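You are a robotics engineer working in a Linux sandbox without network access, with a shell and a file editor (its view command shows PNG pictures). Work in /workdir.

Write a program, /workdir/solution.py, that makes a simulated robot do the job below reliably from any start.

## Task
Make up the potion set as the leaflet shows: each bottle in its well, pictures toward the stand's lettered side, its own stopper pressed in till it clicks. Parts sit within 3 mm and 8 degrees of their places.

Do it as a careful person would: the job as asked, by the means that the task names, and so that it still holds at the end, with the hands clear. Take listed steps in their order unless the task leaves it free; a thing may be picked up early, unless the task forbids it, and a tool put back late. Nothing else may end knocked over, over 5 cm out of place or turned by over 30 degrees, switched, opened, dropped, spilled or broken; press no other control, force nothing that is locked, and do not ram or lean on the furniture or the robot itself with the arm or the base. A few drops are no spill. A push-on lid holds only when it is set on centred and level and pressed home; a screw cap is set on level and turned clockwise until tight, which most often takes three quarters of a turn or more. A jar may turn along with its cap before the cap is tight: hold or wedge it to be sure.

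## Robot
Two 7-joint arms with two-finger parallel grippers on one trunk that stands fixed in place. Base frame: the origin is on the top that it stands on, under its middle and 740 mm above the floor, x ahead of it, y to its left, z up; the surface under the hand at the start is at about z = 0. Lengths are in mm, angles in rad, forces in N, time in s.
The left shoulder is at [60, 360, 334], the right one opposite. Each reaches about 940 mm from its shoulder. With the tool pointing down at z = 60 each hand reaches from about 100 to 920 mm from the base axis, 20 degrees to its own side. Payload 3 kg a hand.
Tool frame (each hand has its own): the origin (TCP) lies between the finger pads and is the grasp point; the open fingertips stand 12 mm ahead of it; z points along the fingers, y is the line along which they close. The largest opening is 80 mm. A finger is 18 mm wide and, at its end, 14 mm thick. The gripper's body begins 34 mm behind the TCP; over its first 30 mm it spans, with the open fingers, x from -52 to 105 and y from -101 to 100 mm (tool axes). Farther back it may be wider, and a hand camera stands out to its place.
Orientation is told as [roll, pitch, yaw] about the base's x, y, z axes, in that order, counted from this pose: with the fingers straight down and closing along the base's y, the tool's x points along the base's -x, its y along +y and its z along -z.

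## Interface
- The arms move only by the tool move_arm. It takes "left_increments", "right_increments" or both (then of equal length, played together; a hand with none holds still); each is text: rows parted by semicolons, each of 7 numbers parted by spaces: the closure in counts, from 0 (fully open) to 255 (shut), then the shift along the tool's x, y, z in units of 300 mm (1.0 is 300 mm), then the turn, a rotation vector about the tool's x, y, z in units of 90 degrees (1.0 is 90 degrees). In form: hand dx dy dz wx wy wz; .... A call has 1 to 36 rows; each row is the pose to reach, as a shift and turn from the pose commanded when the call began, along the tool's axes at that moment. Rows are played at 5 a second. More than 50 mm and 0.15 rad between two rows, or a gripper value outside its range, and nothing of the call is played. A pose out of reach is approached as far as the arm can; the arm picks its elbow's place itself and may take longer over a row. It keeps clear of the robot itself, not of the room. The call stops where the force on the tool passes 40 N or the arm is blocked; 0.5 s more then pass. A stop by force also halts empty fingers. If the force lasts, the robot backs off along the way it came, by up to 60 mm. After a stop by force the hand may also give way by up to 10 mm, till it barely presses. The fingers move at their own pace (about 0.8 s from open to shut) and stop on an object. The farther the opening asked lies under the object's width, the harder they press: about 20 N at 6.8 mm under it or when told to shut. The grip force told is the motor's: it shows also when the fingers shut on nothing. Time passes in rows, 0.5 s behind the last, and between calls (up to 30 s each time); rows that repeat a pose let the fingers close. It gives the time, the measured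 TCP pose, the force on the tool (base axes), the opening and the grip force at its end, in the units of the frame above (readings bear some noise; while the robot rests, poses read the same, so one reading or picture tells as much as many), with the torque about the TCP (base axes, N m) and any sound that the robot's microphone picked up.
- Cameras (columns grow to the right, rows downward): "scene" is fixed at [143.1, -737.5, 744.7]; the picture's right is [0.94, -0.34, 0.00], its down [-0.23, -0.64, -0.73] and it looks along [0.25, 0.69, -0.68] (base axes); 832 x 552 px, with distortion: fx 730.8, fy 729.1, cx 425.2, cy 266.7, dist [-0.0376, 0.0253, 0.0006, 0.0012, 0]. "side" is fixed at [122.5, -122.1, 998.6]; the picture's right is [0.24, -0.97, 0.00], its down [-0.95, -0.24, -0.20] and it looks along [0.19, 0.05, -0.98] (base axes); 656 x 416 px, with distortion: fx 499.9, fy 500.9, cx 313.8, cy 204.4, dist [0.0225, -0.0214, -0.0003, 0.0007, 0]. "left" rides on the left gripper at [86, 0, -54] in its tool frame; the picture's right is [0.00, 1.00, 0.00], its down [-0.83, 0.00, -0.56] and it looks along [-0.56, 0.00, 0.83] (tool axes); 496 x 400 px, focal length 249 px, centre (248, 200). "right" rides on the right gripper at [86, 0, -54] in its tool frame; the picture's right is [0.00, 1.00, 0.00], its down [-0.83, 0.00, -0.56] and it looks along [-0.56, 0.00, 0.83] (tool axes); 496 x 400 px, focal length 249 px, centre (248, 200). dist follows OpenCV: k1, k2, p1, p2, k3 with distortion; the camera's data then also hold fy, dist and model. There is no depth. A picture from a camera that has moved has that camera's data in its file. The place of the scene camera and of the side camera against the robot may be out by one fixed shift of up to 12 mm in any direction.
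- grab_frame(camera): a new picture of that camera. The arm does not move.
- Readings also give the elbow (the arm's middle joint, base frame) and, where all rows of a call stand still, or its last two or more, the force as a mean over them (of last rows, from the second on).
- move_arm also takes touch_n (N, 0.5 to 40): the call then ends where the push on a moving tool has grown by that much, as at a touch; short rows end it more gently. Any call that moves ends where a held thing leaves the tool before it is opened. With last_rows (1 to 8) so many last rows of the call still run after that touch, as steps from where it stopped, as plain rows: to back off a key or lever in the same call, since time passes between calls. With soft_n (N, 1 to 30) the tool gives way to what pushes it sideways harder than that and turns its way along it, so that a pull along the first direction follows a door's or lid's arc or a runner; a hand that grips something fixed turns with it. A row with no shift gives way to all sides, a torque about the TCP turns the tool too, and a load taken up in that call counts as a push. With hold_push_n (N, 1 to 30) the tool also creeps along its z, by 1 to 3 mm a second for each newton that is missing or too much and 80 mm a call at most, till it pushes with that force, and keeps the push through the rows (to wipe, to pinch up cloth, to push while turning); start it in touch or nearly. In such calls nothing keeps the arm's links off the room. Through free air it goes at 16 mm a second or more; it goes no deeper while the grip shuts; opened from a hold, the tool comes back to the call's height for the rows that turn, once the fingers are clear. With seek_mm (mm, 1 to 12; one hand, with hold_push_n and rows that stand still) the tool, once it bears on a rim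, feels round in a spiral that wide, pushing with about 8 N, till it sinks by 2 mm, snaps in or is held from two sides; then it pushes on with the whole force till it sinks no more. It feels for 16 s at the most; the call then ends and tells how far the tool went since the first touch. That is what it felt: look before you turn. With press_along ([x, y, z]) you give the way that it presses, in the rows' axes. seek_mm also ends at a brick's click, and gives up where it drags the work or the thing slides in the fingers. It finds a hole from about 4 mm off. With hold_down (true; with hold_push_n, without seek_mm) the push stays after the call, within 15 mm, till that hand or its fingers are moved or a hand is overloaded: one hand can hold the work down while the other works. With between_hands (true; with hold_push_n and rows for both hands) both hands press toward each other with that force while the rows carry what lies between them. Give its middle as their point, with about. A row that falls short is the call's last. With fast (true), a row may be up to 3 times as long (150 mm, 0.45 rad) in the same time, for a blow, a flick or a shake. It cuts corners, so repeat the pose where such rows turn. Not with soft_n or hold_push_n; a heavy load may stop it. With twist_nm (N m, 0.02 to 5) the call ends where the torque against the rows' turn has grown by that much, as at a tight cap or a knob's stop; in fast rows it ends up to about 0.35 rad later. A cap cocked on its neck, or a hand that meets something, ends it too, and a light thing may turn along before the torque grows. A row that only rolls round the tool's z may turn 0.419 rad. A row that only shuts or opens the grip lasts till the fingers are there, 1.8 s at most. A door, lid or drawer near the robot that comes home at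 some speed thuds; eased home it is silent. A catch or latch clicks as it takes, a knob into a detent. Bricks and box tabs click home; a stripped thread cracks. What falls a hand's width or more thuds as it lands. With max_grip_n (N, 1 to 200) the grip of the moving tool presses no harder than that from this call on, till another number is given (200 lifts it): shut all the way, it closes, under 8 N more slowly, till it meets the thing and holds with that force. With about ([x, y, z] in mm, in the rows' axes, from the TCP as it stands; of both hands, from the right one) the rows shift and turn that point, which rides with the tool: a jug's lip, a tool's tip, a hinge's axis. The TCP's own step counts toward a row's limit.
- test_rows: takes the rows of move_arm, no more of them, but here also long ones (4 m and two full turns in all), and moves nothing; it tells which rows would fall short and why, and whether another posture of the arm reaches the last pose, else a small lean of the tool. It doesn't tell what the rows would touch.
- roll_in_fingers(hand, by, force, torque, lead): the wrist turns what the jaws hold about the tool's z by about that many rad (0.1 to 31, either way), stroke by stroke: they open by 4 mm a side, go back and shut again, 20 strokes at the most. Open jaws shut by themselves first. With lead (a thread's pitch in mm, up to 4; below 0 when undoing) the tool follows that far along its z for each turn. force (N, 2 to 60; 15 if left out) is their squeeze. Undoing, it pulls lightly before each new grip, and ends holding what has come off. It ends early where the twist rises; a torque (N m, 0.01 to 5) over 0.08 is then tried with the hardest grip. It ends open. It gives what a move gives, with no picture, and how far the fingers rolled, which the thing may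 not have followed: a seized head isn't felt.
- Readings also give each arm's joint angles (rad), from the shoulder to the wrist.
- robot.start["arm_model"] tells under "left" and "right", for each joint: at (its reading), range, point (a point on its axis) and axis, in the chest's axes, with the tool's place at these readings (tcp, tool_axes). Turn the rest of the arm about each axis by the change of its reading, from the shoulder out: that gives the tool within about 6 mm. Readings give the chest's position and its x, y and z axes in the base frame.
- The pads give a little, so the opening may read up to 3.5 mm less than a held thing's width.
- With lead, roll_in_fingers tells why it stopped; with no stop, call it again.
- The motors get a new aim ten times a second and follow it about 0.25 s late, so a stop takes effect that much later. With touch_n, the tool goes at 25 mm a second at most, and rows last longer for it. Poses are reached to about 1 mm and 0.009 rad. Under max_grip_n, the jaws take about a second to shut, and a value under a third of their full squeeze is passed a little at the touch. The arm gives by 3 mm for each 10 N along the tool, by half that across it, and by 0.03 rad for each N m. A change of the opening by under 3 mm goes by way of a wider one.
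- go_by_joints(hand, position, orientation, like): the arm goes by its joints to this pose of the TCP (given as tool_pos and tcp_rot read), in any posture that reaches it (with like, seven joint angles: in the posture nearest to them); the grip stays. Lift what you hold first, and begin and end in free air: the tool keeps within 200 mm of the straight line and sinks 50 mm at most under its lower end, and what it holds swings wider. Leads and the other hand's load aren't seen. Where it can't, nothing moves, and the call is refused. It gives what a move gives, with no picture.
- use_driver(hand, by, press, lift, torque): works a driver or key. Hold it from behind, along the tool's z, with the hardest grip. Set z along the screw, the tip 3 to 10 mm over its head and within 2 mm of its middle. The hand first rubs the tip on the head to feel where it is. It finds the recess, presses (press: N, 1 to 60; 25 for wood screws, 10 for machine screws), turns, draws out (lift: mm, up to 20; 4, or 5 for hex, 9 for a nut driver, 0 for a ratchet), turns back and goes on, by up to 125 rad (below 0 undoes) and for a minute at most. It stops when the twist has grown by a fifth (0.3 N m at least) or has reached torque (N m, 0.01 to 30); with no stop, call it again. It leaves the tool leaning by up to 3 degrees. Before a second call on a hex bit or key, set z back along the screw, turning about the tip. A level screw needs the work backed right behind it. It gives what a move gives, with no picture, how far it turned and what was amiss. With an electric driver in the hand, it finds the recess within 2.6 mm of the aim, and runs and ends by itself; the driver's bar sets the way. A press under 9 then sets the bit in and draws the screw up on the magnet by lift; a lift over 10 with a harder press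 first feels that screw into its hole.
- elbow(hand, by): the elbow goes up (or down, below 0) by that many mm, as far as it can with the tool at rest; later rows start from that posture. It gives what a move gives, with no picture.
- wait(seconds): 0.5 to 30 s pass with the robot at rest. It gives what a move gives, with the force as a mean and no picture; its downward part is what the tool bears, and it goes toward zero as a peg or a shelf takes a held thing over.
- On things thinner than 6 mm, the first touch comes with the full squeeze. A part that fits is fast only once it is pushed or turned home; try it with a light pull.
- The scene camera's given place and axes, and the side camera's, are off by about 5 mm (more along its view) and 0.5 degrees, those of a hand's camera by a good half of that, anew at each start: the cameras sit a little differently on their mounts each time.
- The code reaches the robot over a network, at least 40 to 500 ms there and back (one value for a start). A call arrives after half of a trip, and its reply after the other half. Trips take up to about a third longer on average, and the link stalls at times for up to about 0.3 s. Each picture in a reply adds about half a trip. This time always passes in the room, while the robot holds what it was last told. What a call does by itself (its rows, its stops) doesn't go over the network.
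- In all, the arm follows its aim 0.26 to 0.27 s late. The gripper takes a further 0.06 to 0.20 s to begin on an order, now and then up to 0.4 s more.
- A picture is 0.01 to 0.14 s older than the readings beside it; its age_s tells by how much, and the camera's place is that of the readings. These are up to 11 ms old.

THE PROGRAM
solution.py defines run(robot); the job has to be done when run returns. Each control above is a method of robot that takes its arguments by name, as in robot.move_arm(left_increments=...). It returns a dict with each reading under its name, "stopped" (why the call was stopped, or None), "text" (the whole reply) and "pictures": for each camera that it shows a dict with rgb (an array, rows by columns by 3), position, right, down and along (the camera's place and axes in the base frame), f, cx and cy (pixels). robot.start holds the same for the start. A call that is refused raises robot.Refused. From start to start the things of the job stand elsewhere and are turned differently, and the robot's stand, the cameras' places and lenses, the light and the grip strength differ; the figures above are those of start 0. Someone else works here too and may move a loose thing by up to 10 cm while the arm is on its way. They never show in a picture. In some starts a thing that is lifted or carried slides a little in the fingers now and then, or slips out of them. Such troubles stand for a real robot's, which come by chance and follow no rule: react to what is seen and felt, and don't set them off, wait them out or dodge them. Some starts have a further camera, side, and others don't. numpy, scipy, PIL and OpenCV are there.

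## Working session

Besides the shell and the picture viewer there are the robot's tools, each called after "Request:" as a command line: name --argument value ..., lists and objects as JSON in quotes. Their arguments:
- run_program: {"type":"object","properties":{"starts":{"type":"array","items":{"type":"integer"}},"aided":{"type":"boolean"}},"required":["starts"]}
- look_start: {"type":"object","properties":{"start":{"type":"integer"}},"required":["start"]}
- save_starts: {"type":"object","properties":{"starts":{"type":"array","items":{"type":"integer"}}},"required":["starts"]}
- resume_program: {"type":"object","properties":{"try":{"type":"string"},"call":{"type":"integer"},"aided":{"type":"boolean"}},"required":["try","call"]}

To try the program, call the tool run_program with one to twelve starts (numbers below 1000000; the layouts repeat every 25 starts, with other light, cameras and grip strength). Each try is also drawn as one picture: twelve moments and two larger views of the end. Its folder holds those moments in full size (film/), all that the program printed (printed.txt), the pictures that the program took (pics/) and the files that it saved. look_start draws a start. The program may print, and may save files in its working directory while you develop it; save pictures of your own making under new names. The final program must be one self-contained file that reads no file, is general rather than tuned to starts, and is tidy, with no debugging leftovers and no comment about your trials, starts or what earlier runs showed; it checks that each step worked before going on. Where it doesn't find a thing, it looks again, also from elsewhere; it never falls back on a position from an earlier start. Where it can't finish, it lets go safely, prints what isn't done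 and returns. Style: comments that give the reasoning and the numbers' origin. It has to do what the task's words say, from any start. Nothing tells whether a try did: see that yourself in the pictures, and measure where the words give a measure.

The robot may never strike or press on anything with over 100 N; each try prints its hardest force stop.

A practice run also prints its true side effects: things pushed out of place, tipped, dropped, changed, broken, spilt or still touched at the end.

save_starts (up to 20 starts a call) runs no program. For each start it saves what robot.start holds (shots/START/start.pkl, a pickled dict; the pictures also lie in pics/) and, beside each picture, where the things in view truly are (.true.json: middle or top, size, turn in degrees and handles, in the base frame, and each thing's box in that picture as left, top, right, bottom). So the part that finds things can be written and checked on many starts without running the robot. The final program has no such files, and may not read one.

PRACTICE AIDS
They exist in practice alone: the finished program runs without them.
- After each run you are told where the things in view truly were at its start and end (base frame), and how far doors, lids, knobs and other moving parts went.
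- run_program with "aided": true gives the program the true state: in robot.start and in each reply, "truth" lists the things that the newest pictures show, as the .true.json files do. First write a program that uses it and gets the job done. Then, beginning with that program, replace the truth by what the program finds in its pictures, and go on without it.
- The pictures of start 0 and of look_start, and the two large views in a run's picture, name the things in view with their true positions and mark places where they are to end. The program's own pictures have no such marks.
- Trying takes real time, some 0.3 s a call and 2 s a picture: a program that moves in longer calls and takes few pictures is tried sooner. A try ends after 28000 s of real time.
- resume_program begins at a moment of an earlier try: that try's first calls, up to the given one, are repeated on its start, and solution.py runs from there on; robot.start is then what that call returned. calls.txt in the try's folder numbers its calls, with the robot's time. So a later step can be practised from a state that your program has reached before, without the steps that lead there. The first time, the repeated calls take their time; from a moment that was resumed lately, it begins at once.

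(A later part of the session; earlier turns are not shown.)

Request:
run_program --starts '[11001,11008,11013,11017,11021,11024]'

```text
start 11001: the program ran to its end; ended at 943 s after 682 calls; force stops 0; side effects: none; picture: runs/055_start11001/film.png
truly, at the start (base frame, mm): potion stand middle [267.0, -316.0, 10.0], turned -28.0 degrees; round potion bottle middle [110.0, -9.0, 35.0], turned 94.0 degrees; square potion bottle middle [313.0, -40.0, 35.0], turned 151.0 degrees; six-sided potion bottle middle [126.0, 67.0, 35.0], turned -153.0 degrees; oval potion bottle middle [287.0, 23.0, 35.0], turned 33.0 degrees; toadstool stopper middle [279.0, 136.0, 20.0], turned 109.0 degrees; pumpkin stopper middle [380.0, 69.0, 21.0], turned -92.0 degrees; crystal stopper middle [196.0, 103.0, 25.0], turned -170.0 degrees; eyeball stopper middle [366.0, -28.0, 20.0], turned -177.0 degrees; leaflet middle [592.0, -86.0, 133.0], turned -82.0 degrees
truly, at the end (base frame, mm): potion stand middle [268.0, -316.0, 10.0], turned -27.0 degrees; round potion bottle middle [244.0, -303.0, 39.0], turned -28.0 degrees; square potion bottle middle [343.0, -354.0, 39.0], turned -27.0 degrees; six-sided potion bottle middle [193.0, -277.0, 39.0], turned -27.0 degrees; oval potion bottle middle [293.0, -329.0, 39.0], turned -28.0 degrees; toadstool stopper middle [244.0, -303.0, 85.0], turned 127.0 degrees; pumpkin stopper middle [343.0, -354.0, 86.0], turned -89.0 degrees; crystal stopper middle [193.0, -277.0, 90.0], turned -90.0 degrees; eyeball stopper middle [293.0, -329.0, 85.0], turned 170.0 degrees
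Setback: the six-sided bottle slipped from the fingers.
Setback: the oval bottle slipped from the fingers.
Setback: the square bottle slipped from the fingers.
The potion set is made up.

start 11008: the program ran to its end; ended at 472 s after 307 calls; force stops 0; side effects: none; picture: runs/055_start11008/film.png
truly, at the start (base frame, mm): potion stand middle [368.0, -163.0, 10.0], turned -89.0 degrees; round potion bottle middle [439.0, -179.0, 35.0], turned -16.0 degrees; square potion bottle middle [322.0, 75.0, 35.0], turned -33.0 degrees; six-sided potion bottle middle [442.0, -294.0, 35.0], turned -157.0 degrees; oval potion bottle middle [247.0, 4.0, 35.0], turned 42.0 degrees; toadstool stopper middle [260.0, -176.0, 20.0], turned -142.0 degrees; pumpkin stopper middle [462.0, -68.0, 21.0], turned -31.0 degrees; crystal stopper middle [176.0, -200.0, 25.0], turned -37.0 degrees; eyeball stopper middle [415.0, -1.0, 20.0], turned 98.0 degrees; leaflet middle [645.0, 283.0, 133.0], turned -90.0 degrees; leaflet middle [616.0, -164.0, 133.0], turned -96.0 degrees; ghost shade middle [396.0, 153.0, 48.0], turned -100.0 degrees; night light base middle [361.0, 283.0, 15.0], turned -90.0 degrees
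truly, at the end (base frame, mm): potion stand middle [367.0, -160.0, 10.0], turned -89.0 degrees; round potion bottle middle [365.0, -132.0, 39.0], turned -90.0 degrees; square potion bottle middle [368.0, -244.0, 39.0], turned -89.0 degrees; six-sided potion bottle middle [364.0, -77.0, 39.0], turned -89.0 degrees; oval potion bottle middle [368.0, -189.0, 39.0], turned -88.0 degrees; toadstool stopper middle [365.0, -132.0, 85.0], turned -143.0 degrees; pumpkin stopper middle [368.0, -244.0, 86.0], turned -29.0 degrees; crystal stopper middle [364.0, -77.0, 90.0], turned -28.0 degrees; eyeball stopper middle [368.0, -189.0, 85.0], turned 9.0 degrees
The potion set is made up.

start 11013: the program ran to its end; ended at 698 s after 387 calls; force stops 0; side effects: none; picture: runs/055_start11013/film.png
truly, at the start (base frame, mm): potion stand middle [318.0, -344.0, 10.0], turned 168.0 degrees; round potion bottle middle [297.0, 126.0, 35.0], turned 129.0 degrees; square potion bottle middle [356.0, -152.0, 35.0], turned -125.0 degrees; six-sided potion bottle middle [421.0, -24.0, 35.0], turned -77.0 degrees; oval potion bottle middle [319.0, 10.0, 35.0], turned 110.0 degrees; toadstool stopper middle [116.0, -163.0, 20.0], turned -91.0 degrees; pumpkin stopper middle [357.0, -251.0, 21.0], turned 27.0 degrees; crystal stopper middle [226.0, -74.0, 25.0], turned -36.0 degrees; eyeball stopper middle [212.0, 160.0, 20.0], turned -145.0 degrees; leaflet middle [633.0, -64.0, 133.0], turned -97.0 degrees; ghost shade middle [396.0, 253.0, 48.0], turned -100.0 degrees
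truly, at the end (base frame, mm): potion stand middle [318.0, -343.0, 10.0], turned 169.0 degrees; round potion bottle middle [346.0, -349.0, 39.0], turned 168.0 degrees; square potion bottle middle [235.0, -327.0, 39.0], turned 169.0 degrees; six-sided potion bottle middle [401.0, -358.0, 39.0], turned 169.0 degrees; oval potion bottle middle [290.0, -338.0, 39.0], turned 171.0 degrees; toadstool stopper middle [346.0, -349.0, 85.0], turned 31.0 degrees; pumpkin stopper middle [235.0, -327.0, 86.0], turned -75.0 degrees; crystal stopper middle [401.0, -358.0, 90.0], turned -42.0 degrees; eyeball stopper middle [290.0, -338.0, 85.0], turned 8.0 degrees
Setback: the pumpkin stopper is not where it was.
The potion set is made up.

start 11017: the program ran to its end; ended at 514 s after 341 calls; force stops 0; side effects: none; picture: runs/055_start11017/film.png
truly, at the start (base frame, mm): potion stand middle [368.0, -78.0, 10.0], turned 20.0 degrees; round potion bottle middle [234.0, 33.0, 35.0], turned 156.0 degrees; square potion bottle middle [111.0, -150.0, 35.0], turned -173.0 degrees; six-sided potion bottle middle [355.0, 78.0, 35.0], turned 62.0 degrees; oval potion bottle middle [334.0, 193.0, 35.0], turned 16.0 degrees; toadstool stopper middle [92.0, 56.0, 20.0], turned 79.0 degrees; pumpkin stopper middle [388.0, -211.0, 21.0], turned -138.0 degrees; crystal stopper middle [325.0, -270.0, 25.0], turned -96.0 degrees; eyeball stopper middle [41.0, -145.0, 20.0], turned -122.0 degrees; leaflet middle [606.0, -123.0, 133.0], turned -91.0 degrees; leaflet middle [595.0, 433.0, 133.0], turned -90.0 degrees; ghost shade middle [346.0, 303.0, 48.0], turned -100.0 degrees
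truly, at the end (base frame, mm): potion stand middle [368.0, -78.0, 10.0], turned 20.0 degrees; round potion bottle middle [342.0, -88.0, 39.0], turned 20.0 degrees; square potion bottle middle [447.0, -49.0, 39.0], turned 20.0 degrees; six-sided potion bottle middle [288.0, -107.0, 39.0], turned 20.0 degrees; oval potion bottle middle [394.0, -69.0, 39.0], turned 20.0 degrees; toadstool stopper middle [342.0, -88.0, 85.0], turned 81.0 degrees; pumpkin stopper middle [447.0, -49.0, 86.0], turned -134.0 degrees; crystal stopper middle [288.0, -107.0, 90.0], turned -100.0 degrees; eyeball stopper middle [394.0, -69.0, 85.0], turned -149.0 degrees
The potion set is made up.

start 11021: the program ran to its end; ended at 633 s after 606 calls; force stops 0; side effects: none; picture: runs/055_start11021/film.png
truly, at the start (base frame, mm): potion stand middle [436.0, -201.0, 10.0], turned -111.0 degrees; round potion bottle middle [477.0, -38.0, 35.0], turned -133.0 degrees; square potion bottle middle [308.0, -32.0, 35.0], turned 78.0 degrees; six-sided potion bottle middle [211.0, -209.0, 35.0], turned -95.0 degrees; oval potion bottle middle [478.0, 87.0, 35.0], turned -54.0 degrees; toadstool stopper middle [222.0, -43.0, 20.0], turned 102.0 degrees; pumpkin stopper middle [328.0, 83.0, 21.0], turned -151.0 degrees; crystal stopper middle [274.0, -43.0, 10.0], turned -86.0 degrees; eyeball stopper middle [240.0, -351.0, 20.0], turned 85.0 degrees; leaflet middle [634.0, -89.0, 133.0], turned -90.0 degrees; leaflet middle [645.0, 383.0, 133.0], turned -90.0 degrees; ghost shade middle [396.0, 253.0, 48.0], turned -100.0 degrees
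truly, at the end (base frame, mm): potion stand middle [436.0, -199.0, 10.0], turned -112.0 degrees; round potion bottle middle [447.0, -173.0, 39.0], turned -113.0 degrees; square potion bottle middle [406.0, -278.0, 39.0], turned -112.0 degrees; six-sided potion bottle middle [467.0, -121.0, 39.0], turned -112.0 degrees; oval potion bottle middle [425.0, -225.0, 39.0], turned -111.0 degrees; toadstool stopper middle [447.0, -173.0, 85.0], turned 107.0 degrees; pumpkin stopper middle [406.0, -278.0, 86.0], turned -157.0 degrees; crystal stopper middle [467.0, -121.0, 90.0], turned -72.0 degrees; eyeball stopper middle [425.0, -225.0, 85.0], turned 48.0 degrees
Setback: there is no way to carry the square bottle.
The potion set is made up.

start 11024: the program ran to its end; ended at 525 s after 377 calls; force stops 0; side effects: none; picture: runs/055_start11024/film.png
truly, at the start (base frame, mm): potion stand middle [393.0, -96.0, 10.0], turned -132.0 degrees; round potion bottle middle [531.0, 118.0, 35.0], turned -36.0 degrees; square potion bottle middle [226.0, -16.0, 35.0], turned -43.0 degrees; six-sided potion bottle middle [384.0, 49.0, 35.0], turned 65.0 degrees; oval potion bottle middle [460.0, -310.0, 35.0], turned -31.0 degrees; toadstool stopper middle [322.0, -284.0, 20.0], turned 54.0 degrees; pumpkin stopper middle [160.0, 8.0, 21.0], turned 6.0 degrees; crystal stopper middle [345.0, 102.0, 25.0], turned 142.0 degrees; eyeball stopper middle [454.0, -258.0, 20.0], turned 9.0 degrees; leaflet middle [674.0, -97.0, 133.0], turned -89.0 degrees; ghost shade middle [396.0, 253.0, 48.0], turned -100.0 degrees
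truly, at the end (base frame, mm): potion stand middle [392.0, -98.0, 10.0], turned -132.0 degrees; round potion bottle middle [411.0, -78.0, 39.0], turned -130.0 degrees; square potion bottle middle [337.0, -161.0, 39.0], turned -131.0 degrees; six-sided potion bottle middle [448.0, -35.0, 39.0], turned -132.0 degrees; oval potion bottle middle [374.0, -119.0, 39.0], turned -130.0 degrees; toadstool stopper middle [411.0, -78.0, 85.0], turned 168.0 degrees; pumpkin stopper middle [337.0, -161.0, 86.0], turned -36.0 degrees; crystal stopper middle [448.0, -35.0, 90.0], turned 139.0 degrees; eyeball stopper middle [374.0, -119.0, 85.0], turned 12.0 degrees
Setback: the toadstool stopper is not where it was.
The potion set is made up.
```

```bash
cd /workdir && md5sum solution.py
```

```text
04e9211830c89d0359704a50b8ada353  solution.py
```

Request:
run_program --starts '[11003,11007,11010,11015,11019,11023]'

```text
start 11003: the program ran to its end; ended at 536 s after 327 calls; force stops 0; side effects: none; picture: runs/056_start11003/film.png
truly, at the start (base frame, mm): potion stand middle [418.0, -168.0, 10.0], turned -3.0 degrees; round potion bottle middle [451.0, 60.0, 35.0], turned -121.0 degrees; square potion bottle middle [322.0, -68.0, 35.0], turned 17.0 degrees; six-sided potion bottle middle [289.0, 29.0, 35.0], turned 14.0 degrees; oval potion bottle middle [485.0, 131.0, 35.0], turned 172.0 degrees; toadstool stopper middle [262.0, -85.0, 20.0], turned -117.0 degrees; pumpkin stopper middle [470.0, -41.0, 21.0], turned 96.0 degrees; crystal stopper middle [322.0, -305.0, 25.0], turned -126.0 degrees; eyeball stopper middle [404.0, -77.0, 20.0], turned -172.0 degrees; ghost shade middle [396.0, 253.0, 48.0], turned -100.0 degrees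; leaflet middle [645.0, 383.0, 133.0], turned -90.0 degrees; leaflet middle [662.0, -115.0, 133.0], turned -87.0 degrees; witch hat middle [281.0, 268.0, 23.0], turned -90.0 degrees
truly, at the end (base frame, mm): potion stand middle [420.0, -168.0, 10.0], turned -3.0 degrees; round potion bottle middle [392.0, -166.0, 39.0], turned -5.0 degrees; square potion bottle middle [504.0, -173.0, 39.0], turned -4.0 degrees; six-sided potion bottle middle [336.0, -164.0, 39.0], turned -3.0 degrees; oval potion bottle middle [448.0, -169.0, 39.0], turned -6.0 degrees; toadstool stopper middle [392.0, -166.0, 85.0], turned -168.0 degrees; pumpkin stopper middle [504.0, -173.0, 86.0], turned 92.0 degrees; crystal stopper middle [336.0, -164.0, 90.0], turned -123.0 degrees; eyeball stopper middle [448.0, -169.0, 85.0], turned 169.0 degrees
The potion set is made up.

start 11007: the program ran to its end; ended at 513 s after 352 calls; force stops 0; side effects: none; picture: runs/056_start11007/film.png
truly, at the start (base frame, mm): potion stand middle [287.0, -55.0, 10.0], turned -85.0 degrees; round potion bottle middle [459.0, 190.0, 35.0], turned -30.0 degrees; square potion bottle middle [167.0, 23.0, 35.0], turned 138.0 degrees; six-sided potion bottle middle [116.0, 122.0, 35.0], turned 4.0 degrees; oval potion bottle middle [147.0, -248.0, 35.0], turned -101.0 degrees; toadstool stopper middle [362.0, -22.0, 20.0], turned 123.0 degrees; pumpkin stopper middle [358.0, 188.0, 21.0], turned -149.0 degrees; crystal stopper middle [146.0, -107.0, 25.0], turned -150.0 degrees; eyeball stopper middle [101.0, -60.0, 20.0], turned 108.0 degrees; leaflet middle [566.0, -148.0, 133.0], turned -84.0 degrees; ghost shade middle [346.0, 303.0, 48.0], turned -100.0 degrees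; leaflet middle [595.0, 433.0, 133.0], turned -90.0 degrees; witch hat middle [231.0, 318.0, 23.0], turned -90.0 degrees; night light base middle [311.0, 433.0, 15.0], turned -90.0 degrees
truly, at the end (base frame, mm): potion stand middle [286.0, -53.0, 10.0], turned -85.0 degrees; round potion bottle middle [283.0, -25.0, 39.0], turned -86.0 degrees; square potion bottle middle [293.0, -137.0, 39.0], turned -85.0 degrees; six-sided potion bottle middle [279.0, 31.0, 39.0], turned -85.0 degrees; oval potion bottle middle [289.0, -81.0, 39.0], turned -87.0 degrees; toadstool stopper middle [283.0, -25.0, 85.0], turned 68.0 degrees; pumpkin stopper middle [293.0, -137.0, 86.0], turned -159.0 degrees; crystal stopper middle [279.0, 31.0, 90.0], turned -145.0 degrees; eyeball stopper middle [289.0, -81.0, 85.0], turned 114.0 degrees
The potion set is made up.

start 11010: the program ran to its end; ended at 987 s after 528 calls; force stops 0; side effects: none; picture: runs/056_start11010/film.png
truly, at the start (base frame, mm): potion stand middle [368.0, -98.0, 10.0], turned -89.0 degrees; round potion bottle middle [92.0, -46.0, 35.0], turned -14.0 degrees; square potion bottle middle [214.0, -76.0, 35.0], turned -136.0 degrees; six-sided potion bottle middle [103.0, -213.0, 35.0], turned -18.0 degrees; oval potion bottle middle [287.0, 94.0, 35.0], turned 138.0 degrees; toadstool stopper middle [278.0, -85.0, 20.0], turned -1.0 degrees; pumpkin stopper middle [461.0, -129.0, 21.0], turned -78.0 degrees; crystal stopper middle [197.0, -178.0, 25.0], turned 0.0 degrees; eyeball stopper middle [406.0, -277.0, 20.0], turned 56.0 degrees; leaflet middle [601.0, -245.0, 133.0], turned -91.0 degrees; leaflet middle [645.0, 333.0, 133.0], turned -90.0 degrees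; ghost shade middle [396.0, 203.0, 48.0], turned -100.0 degrees
truly, at the end (base frame, mm): potion stand middle [368.0, -97.0, 10.0], turned -89.0 degrees; round potion bottle middle [368.0, -69.0, 39.0], turned -88.0 degrees; square potion bottle middle [370.0, -181.0, 39.0], turned -89.0 degrees; six-sided potion bottle middle [367.0, -13.0, 39.0], turned -88.0 degrees; oval potion bottle middle [369.0, -125.0, 39.0], turned -89.0 degrees; toadstool stopper middle [368.0, -69.0, 85.0], turned 32.0 degrees; pumpkin stopper middle [370.0, -181.0, 86.0], turned 45.0 degrees; crystal stopper middle [367.0, -13.0, 90.0], turned -87.0 degrees; eyeball stopper middle [369.0, -125.0, 85.0], turned 57.0 degrees
Setback: the crystal stopper slipped from the fingers.
The potion set is made up.

start 11015: the program ran to its end; ended at 808 s after 482 calls; force stops 0; side effects: none; picture: runs/056_start11015/film.png
truly, at the start (base frame, mm): potion stand middle [415.0, -22.0, 10.0], turned -77.0 degrees; round potion bottle middle [229.0, -20.0, 35.0], turned 13.0 degrees; square potion bottle middle [322.0, 102.0, 35.0], turned 93.0 degrees; six-sided potion bottle middle [146.0, -53.0, 35.0], turned 95.0 degrees; oval potion bottle middle [292.0, -150.0, 35.0], turned 0.0 degrees; toadstool stopper middle [322.0, -324.0, 20.0], turned 158.0 degrees; pumpkin stopper middle [379.0, -269.0, 21.0], turned 134.0 degrees; crystal stopper middle [338.0, -223.0, 25.0], turned -97.0 degrees; eyeball stopper middle [145.0, -126.0, 20.0], turned 124.0 degrees; leaflet middle [645.0, 283.0, 133.0], turned -90.0 degrees; leaflet middle [673.0, -309.0, 133.0], turned -91.0 degrees; ghost shade middle [396.0, 153.0, 48.0], turned -100.0 degrees; night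 light base middle [361.0, 283.0, 15.0], turned -90.0 degrees
truly, at the end (base frame, mm): potion stand middle [416.0, -22.0, 10.0], turned -77.0 degrees; round potion bottle middle [409.0, 4.0, 39.0], turned -78.0 degrees; square potion bottle middle [435.0, -104.0, 39.0], turned -77.0 degrees; six-sided potion bottle middle [397.0, 59.0, 39.0], turned -77.0 degrees; oval potion bottle middle [422.0, -50.0, 39.0], turned -76.0 degrees; toadstool stopper middle [409.0, 4.0, 85.0], turned 156.0 degrees; pumpkin stopper middle [435.0, -104.0, 86.0], turned 132.0 degrees; crystal stopper middle [397.0, 59.0, 90.0], turned -124.0 degrees; eyeball stopper middle [422.0, -50.0, 85.0], turned 123.0 degrees
Setback: the crystal stopper slipped from the fingers.
The potion set is made up.

start 11019: the program ran to its end; ended at 508 s after 329 calls; force stops 0; side effects: none; picture: runs/056_start11019/film.png
truly, at the start (base frame, mm): potion stand middle [366.0, -47.0, 10.0], turned -90.0 degrees; round potion bottle middle [262.0, 194.0, 35.0], turned 135.0 degrees; square potion bottle middle [266.0, 76.0, 35.0], turned 108.0 degrees; six-sided potion bottle middle [102.0, 82.0, 35.0], turned 156.0 degrees; oval potion bottle middle [299.0, 136.0, 35.0], turned -23.0 degrees; toadstool stopper middle [484.0, -25.0, 20.0], turned 8.0 degrees; pumpkin stopper middle [311.0, -202.0, 21.0], turned -88.0 degrees; crystal stopper middle [279.0, -280.0, 25.0], turned 10.0 degrees; eyeball stopper middle [288.0, -4.0, 20.0], turned 52.0 degrees; leaflet middle [645.0, 433.0, 133.0], turned -90.0 degrees; leaflet middle [632.0, -129.0, 133.0], turned -84.0 degrees; ghost shade middle [396.0, 303.0, 48.0], turned -100.0 degrees; night light base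 middle [361.0, 433.0, 15.0], turned -90.0 degrees; witch hat middle [281.0, 318.0, 23.0], turned -90.0 degrees
truly, at the end (base frame, mm): potion stand middle [368.0, -47.0, 10.0], turned -90.0 degrees; round potion bottle middle [367.0, -19.0, 39.0], turned -88.0 degrees; square potion bottle middle [368.0, -132.0, 39.0], turned -90.0 degrees; six-sided potion bottle middle [367.0, 36.0, 39.0], turned -90.0 degrees; oval potion bottle middle [368.0, -75.0, 39.0], turned -90.0 degrees; toadstool stopper middle [367.0, -19.0, 85.0], turned 26.0 degrees; pumpkin stopper middle [368.0, -132.0, 86.0], turned -88.0 degrees; crystal stopper middle [367.0, 36.0, 90.0], turned 0.0 degrees; eyeball stopper middle [368.0, -75.0, 85.0], turned 68.0 degrees
The potion set is made up.

start 11023: the program ran to its end; ended at 587 s after 395 calls; force stops 0; side effects: none; picture: runs/056_start11023/film.png
truly, at the start (base frame, mm): potion stand middle [236.0, 6.0, 10.0], turned 91.0 degrees; round potion bottle middle [104.0, -89.0, 35.0], turned 134.0 degrees; square potion bottle middle [399.0, -10.0, 35.0], turned -139.0 degrees; six-sided potion bottle middle [151.0, 225.0, 35.0], turned 121.0 degrees; oval potion bottle middle [104.0, 32.0, 35.0], turned 18.0 degrees; toadstool stopper middle [351.0, -202.0, 20.0], turned -111.0 degrees; pumpkin stopper middle [373.0, 125.0, 21.0], turned 55.0 degrees; crystal stopper middle [17.0, -172.0, 25.0], turned -137.0 degrees; eyeball stopper middle [286.0, -202.0, 20.0], turned 56.0 degrees; leaflet middle [545.0, 433.0, 133.0], turned -90.0 degrees; leaflet middle [562.0, -11.0, 133.0], turned -92.0 degrees; ghost shade middle [296.0, 303.0, 48.0], turned -100.0 degrees
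truly, at the end (base frame, mm): potion stand middle [241.0, 2.0, 10.0], turned 92.0 degrees; round potion bottle middle [242.0, -26.0, 39.0], turned 92.0 degrees; square potion bottle middle [239.0, 86.0, 39.0], turned 92.0 degrees; six-sided potion bottle middle [243.0, -82.0, 39.0], turned 92.0 degrees; oval potion bottle middle [240.0, 30.0, 39.0], turned 91.0 degrees; toadstool stopper middle [242.0, -26.0, 85.0], turned -109.0 degrees; pumpkin stopper middle [239.0, 86.0, 86.0], turned 57.0 degrees; crystal stopper middle [243.0, -82.0, 90.0], turned -178.0 degrees; eyeball stopper middle [240.0, 30.0, 85.0], turned 71.0 degrees
The potion set is made up.
```

```bash
cd /workdir && md5sum solution.py
```

```text
04e9211830c89d0359704a50b8ada353  solution.py
```

```bash
cd /workdir && md5sum solution.py final_v5.py && python3 -m py_compile solution.py && echo compiled && grep -nE "open\(|pickle|imwrite|\.save\(|truth|np\.load" solution.py | head; ls runs | tail -14
```

```text
04e9211830c89d0359704a50b8ada353  solution.py
04e9211830c89d0359704a50b8ada353  final_v5.py
compiled
054_start10067
054_start10070
055_start11001
055_start11008
055_start11013
055_start11017
055_start11021
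055_start11024
056_start11003
056_start11007
056_start11010
056_start11015
056_start11019
056_start11023
```

View /workdir/runs/056_start11010/film.png

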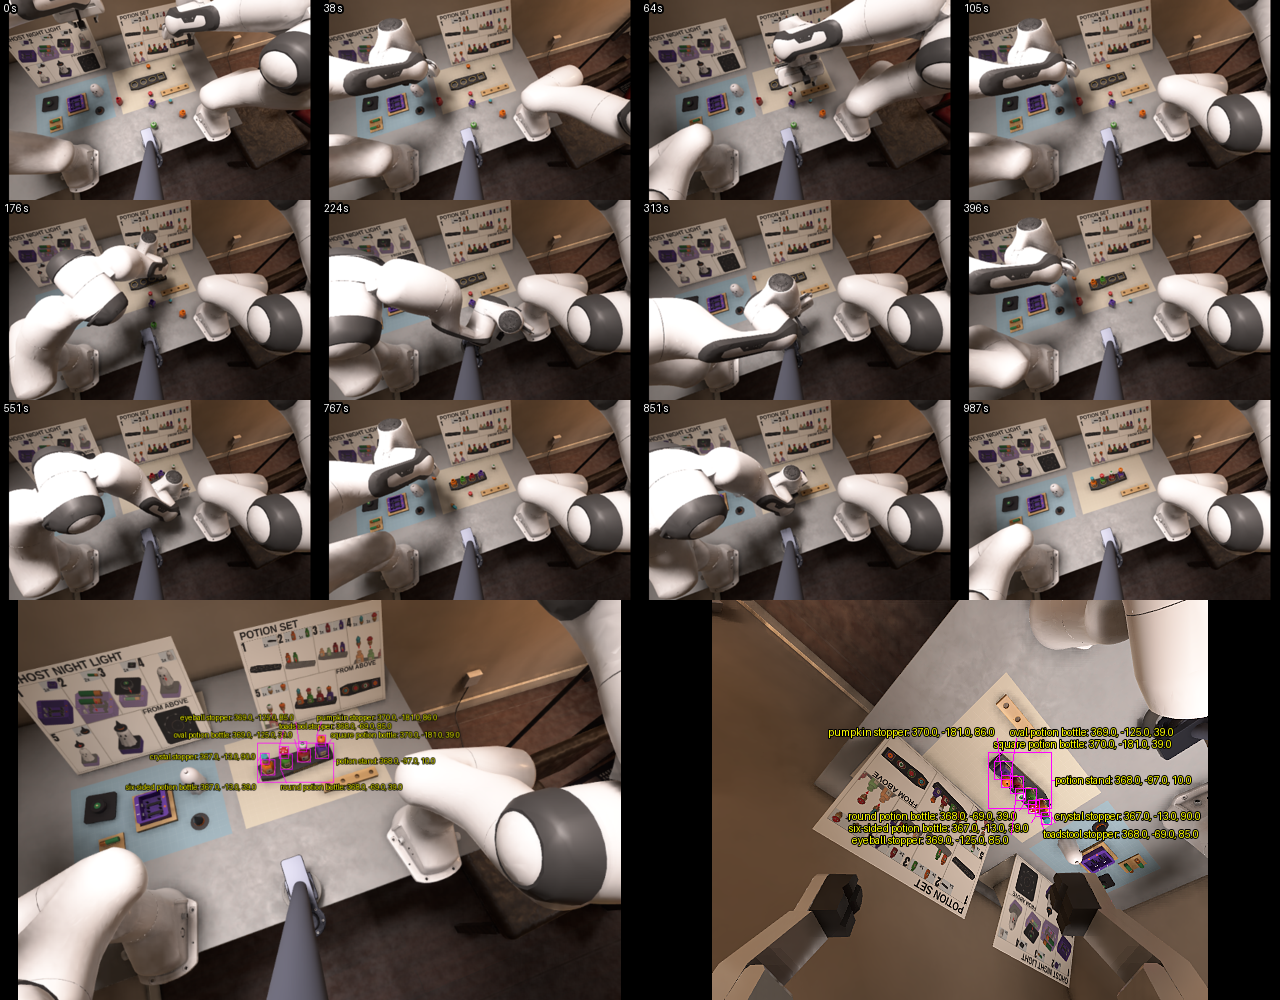

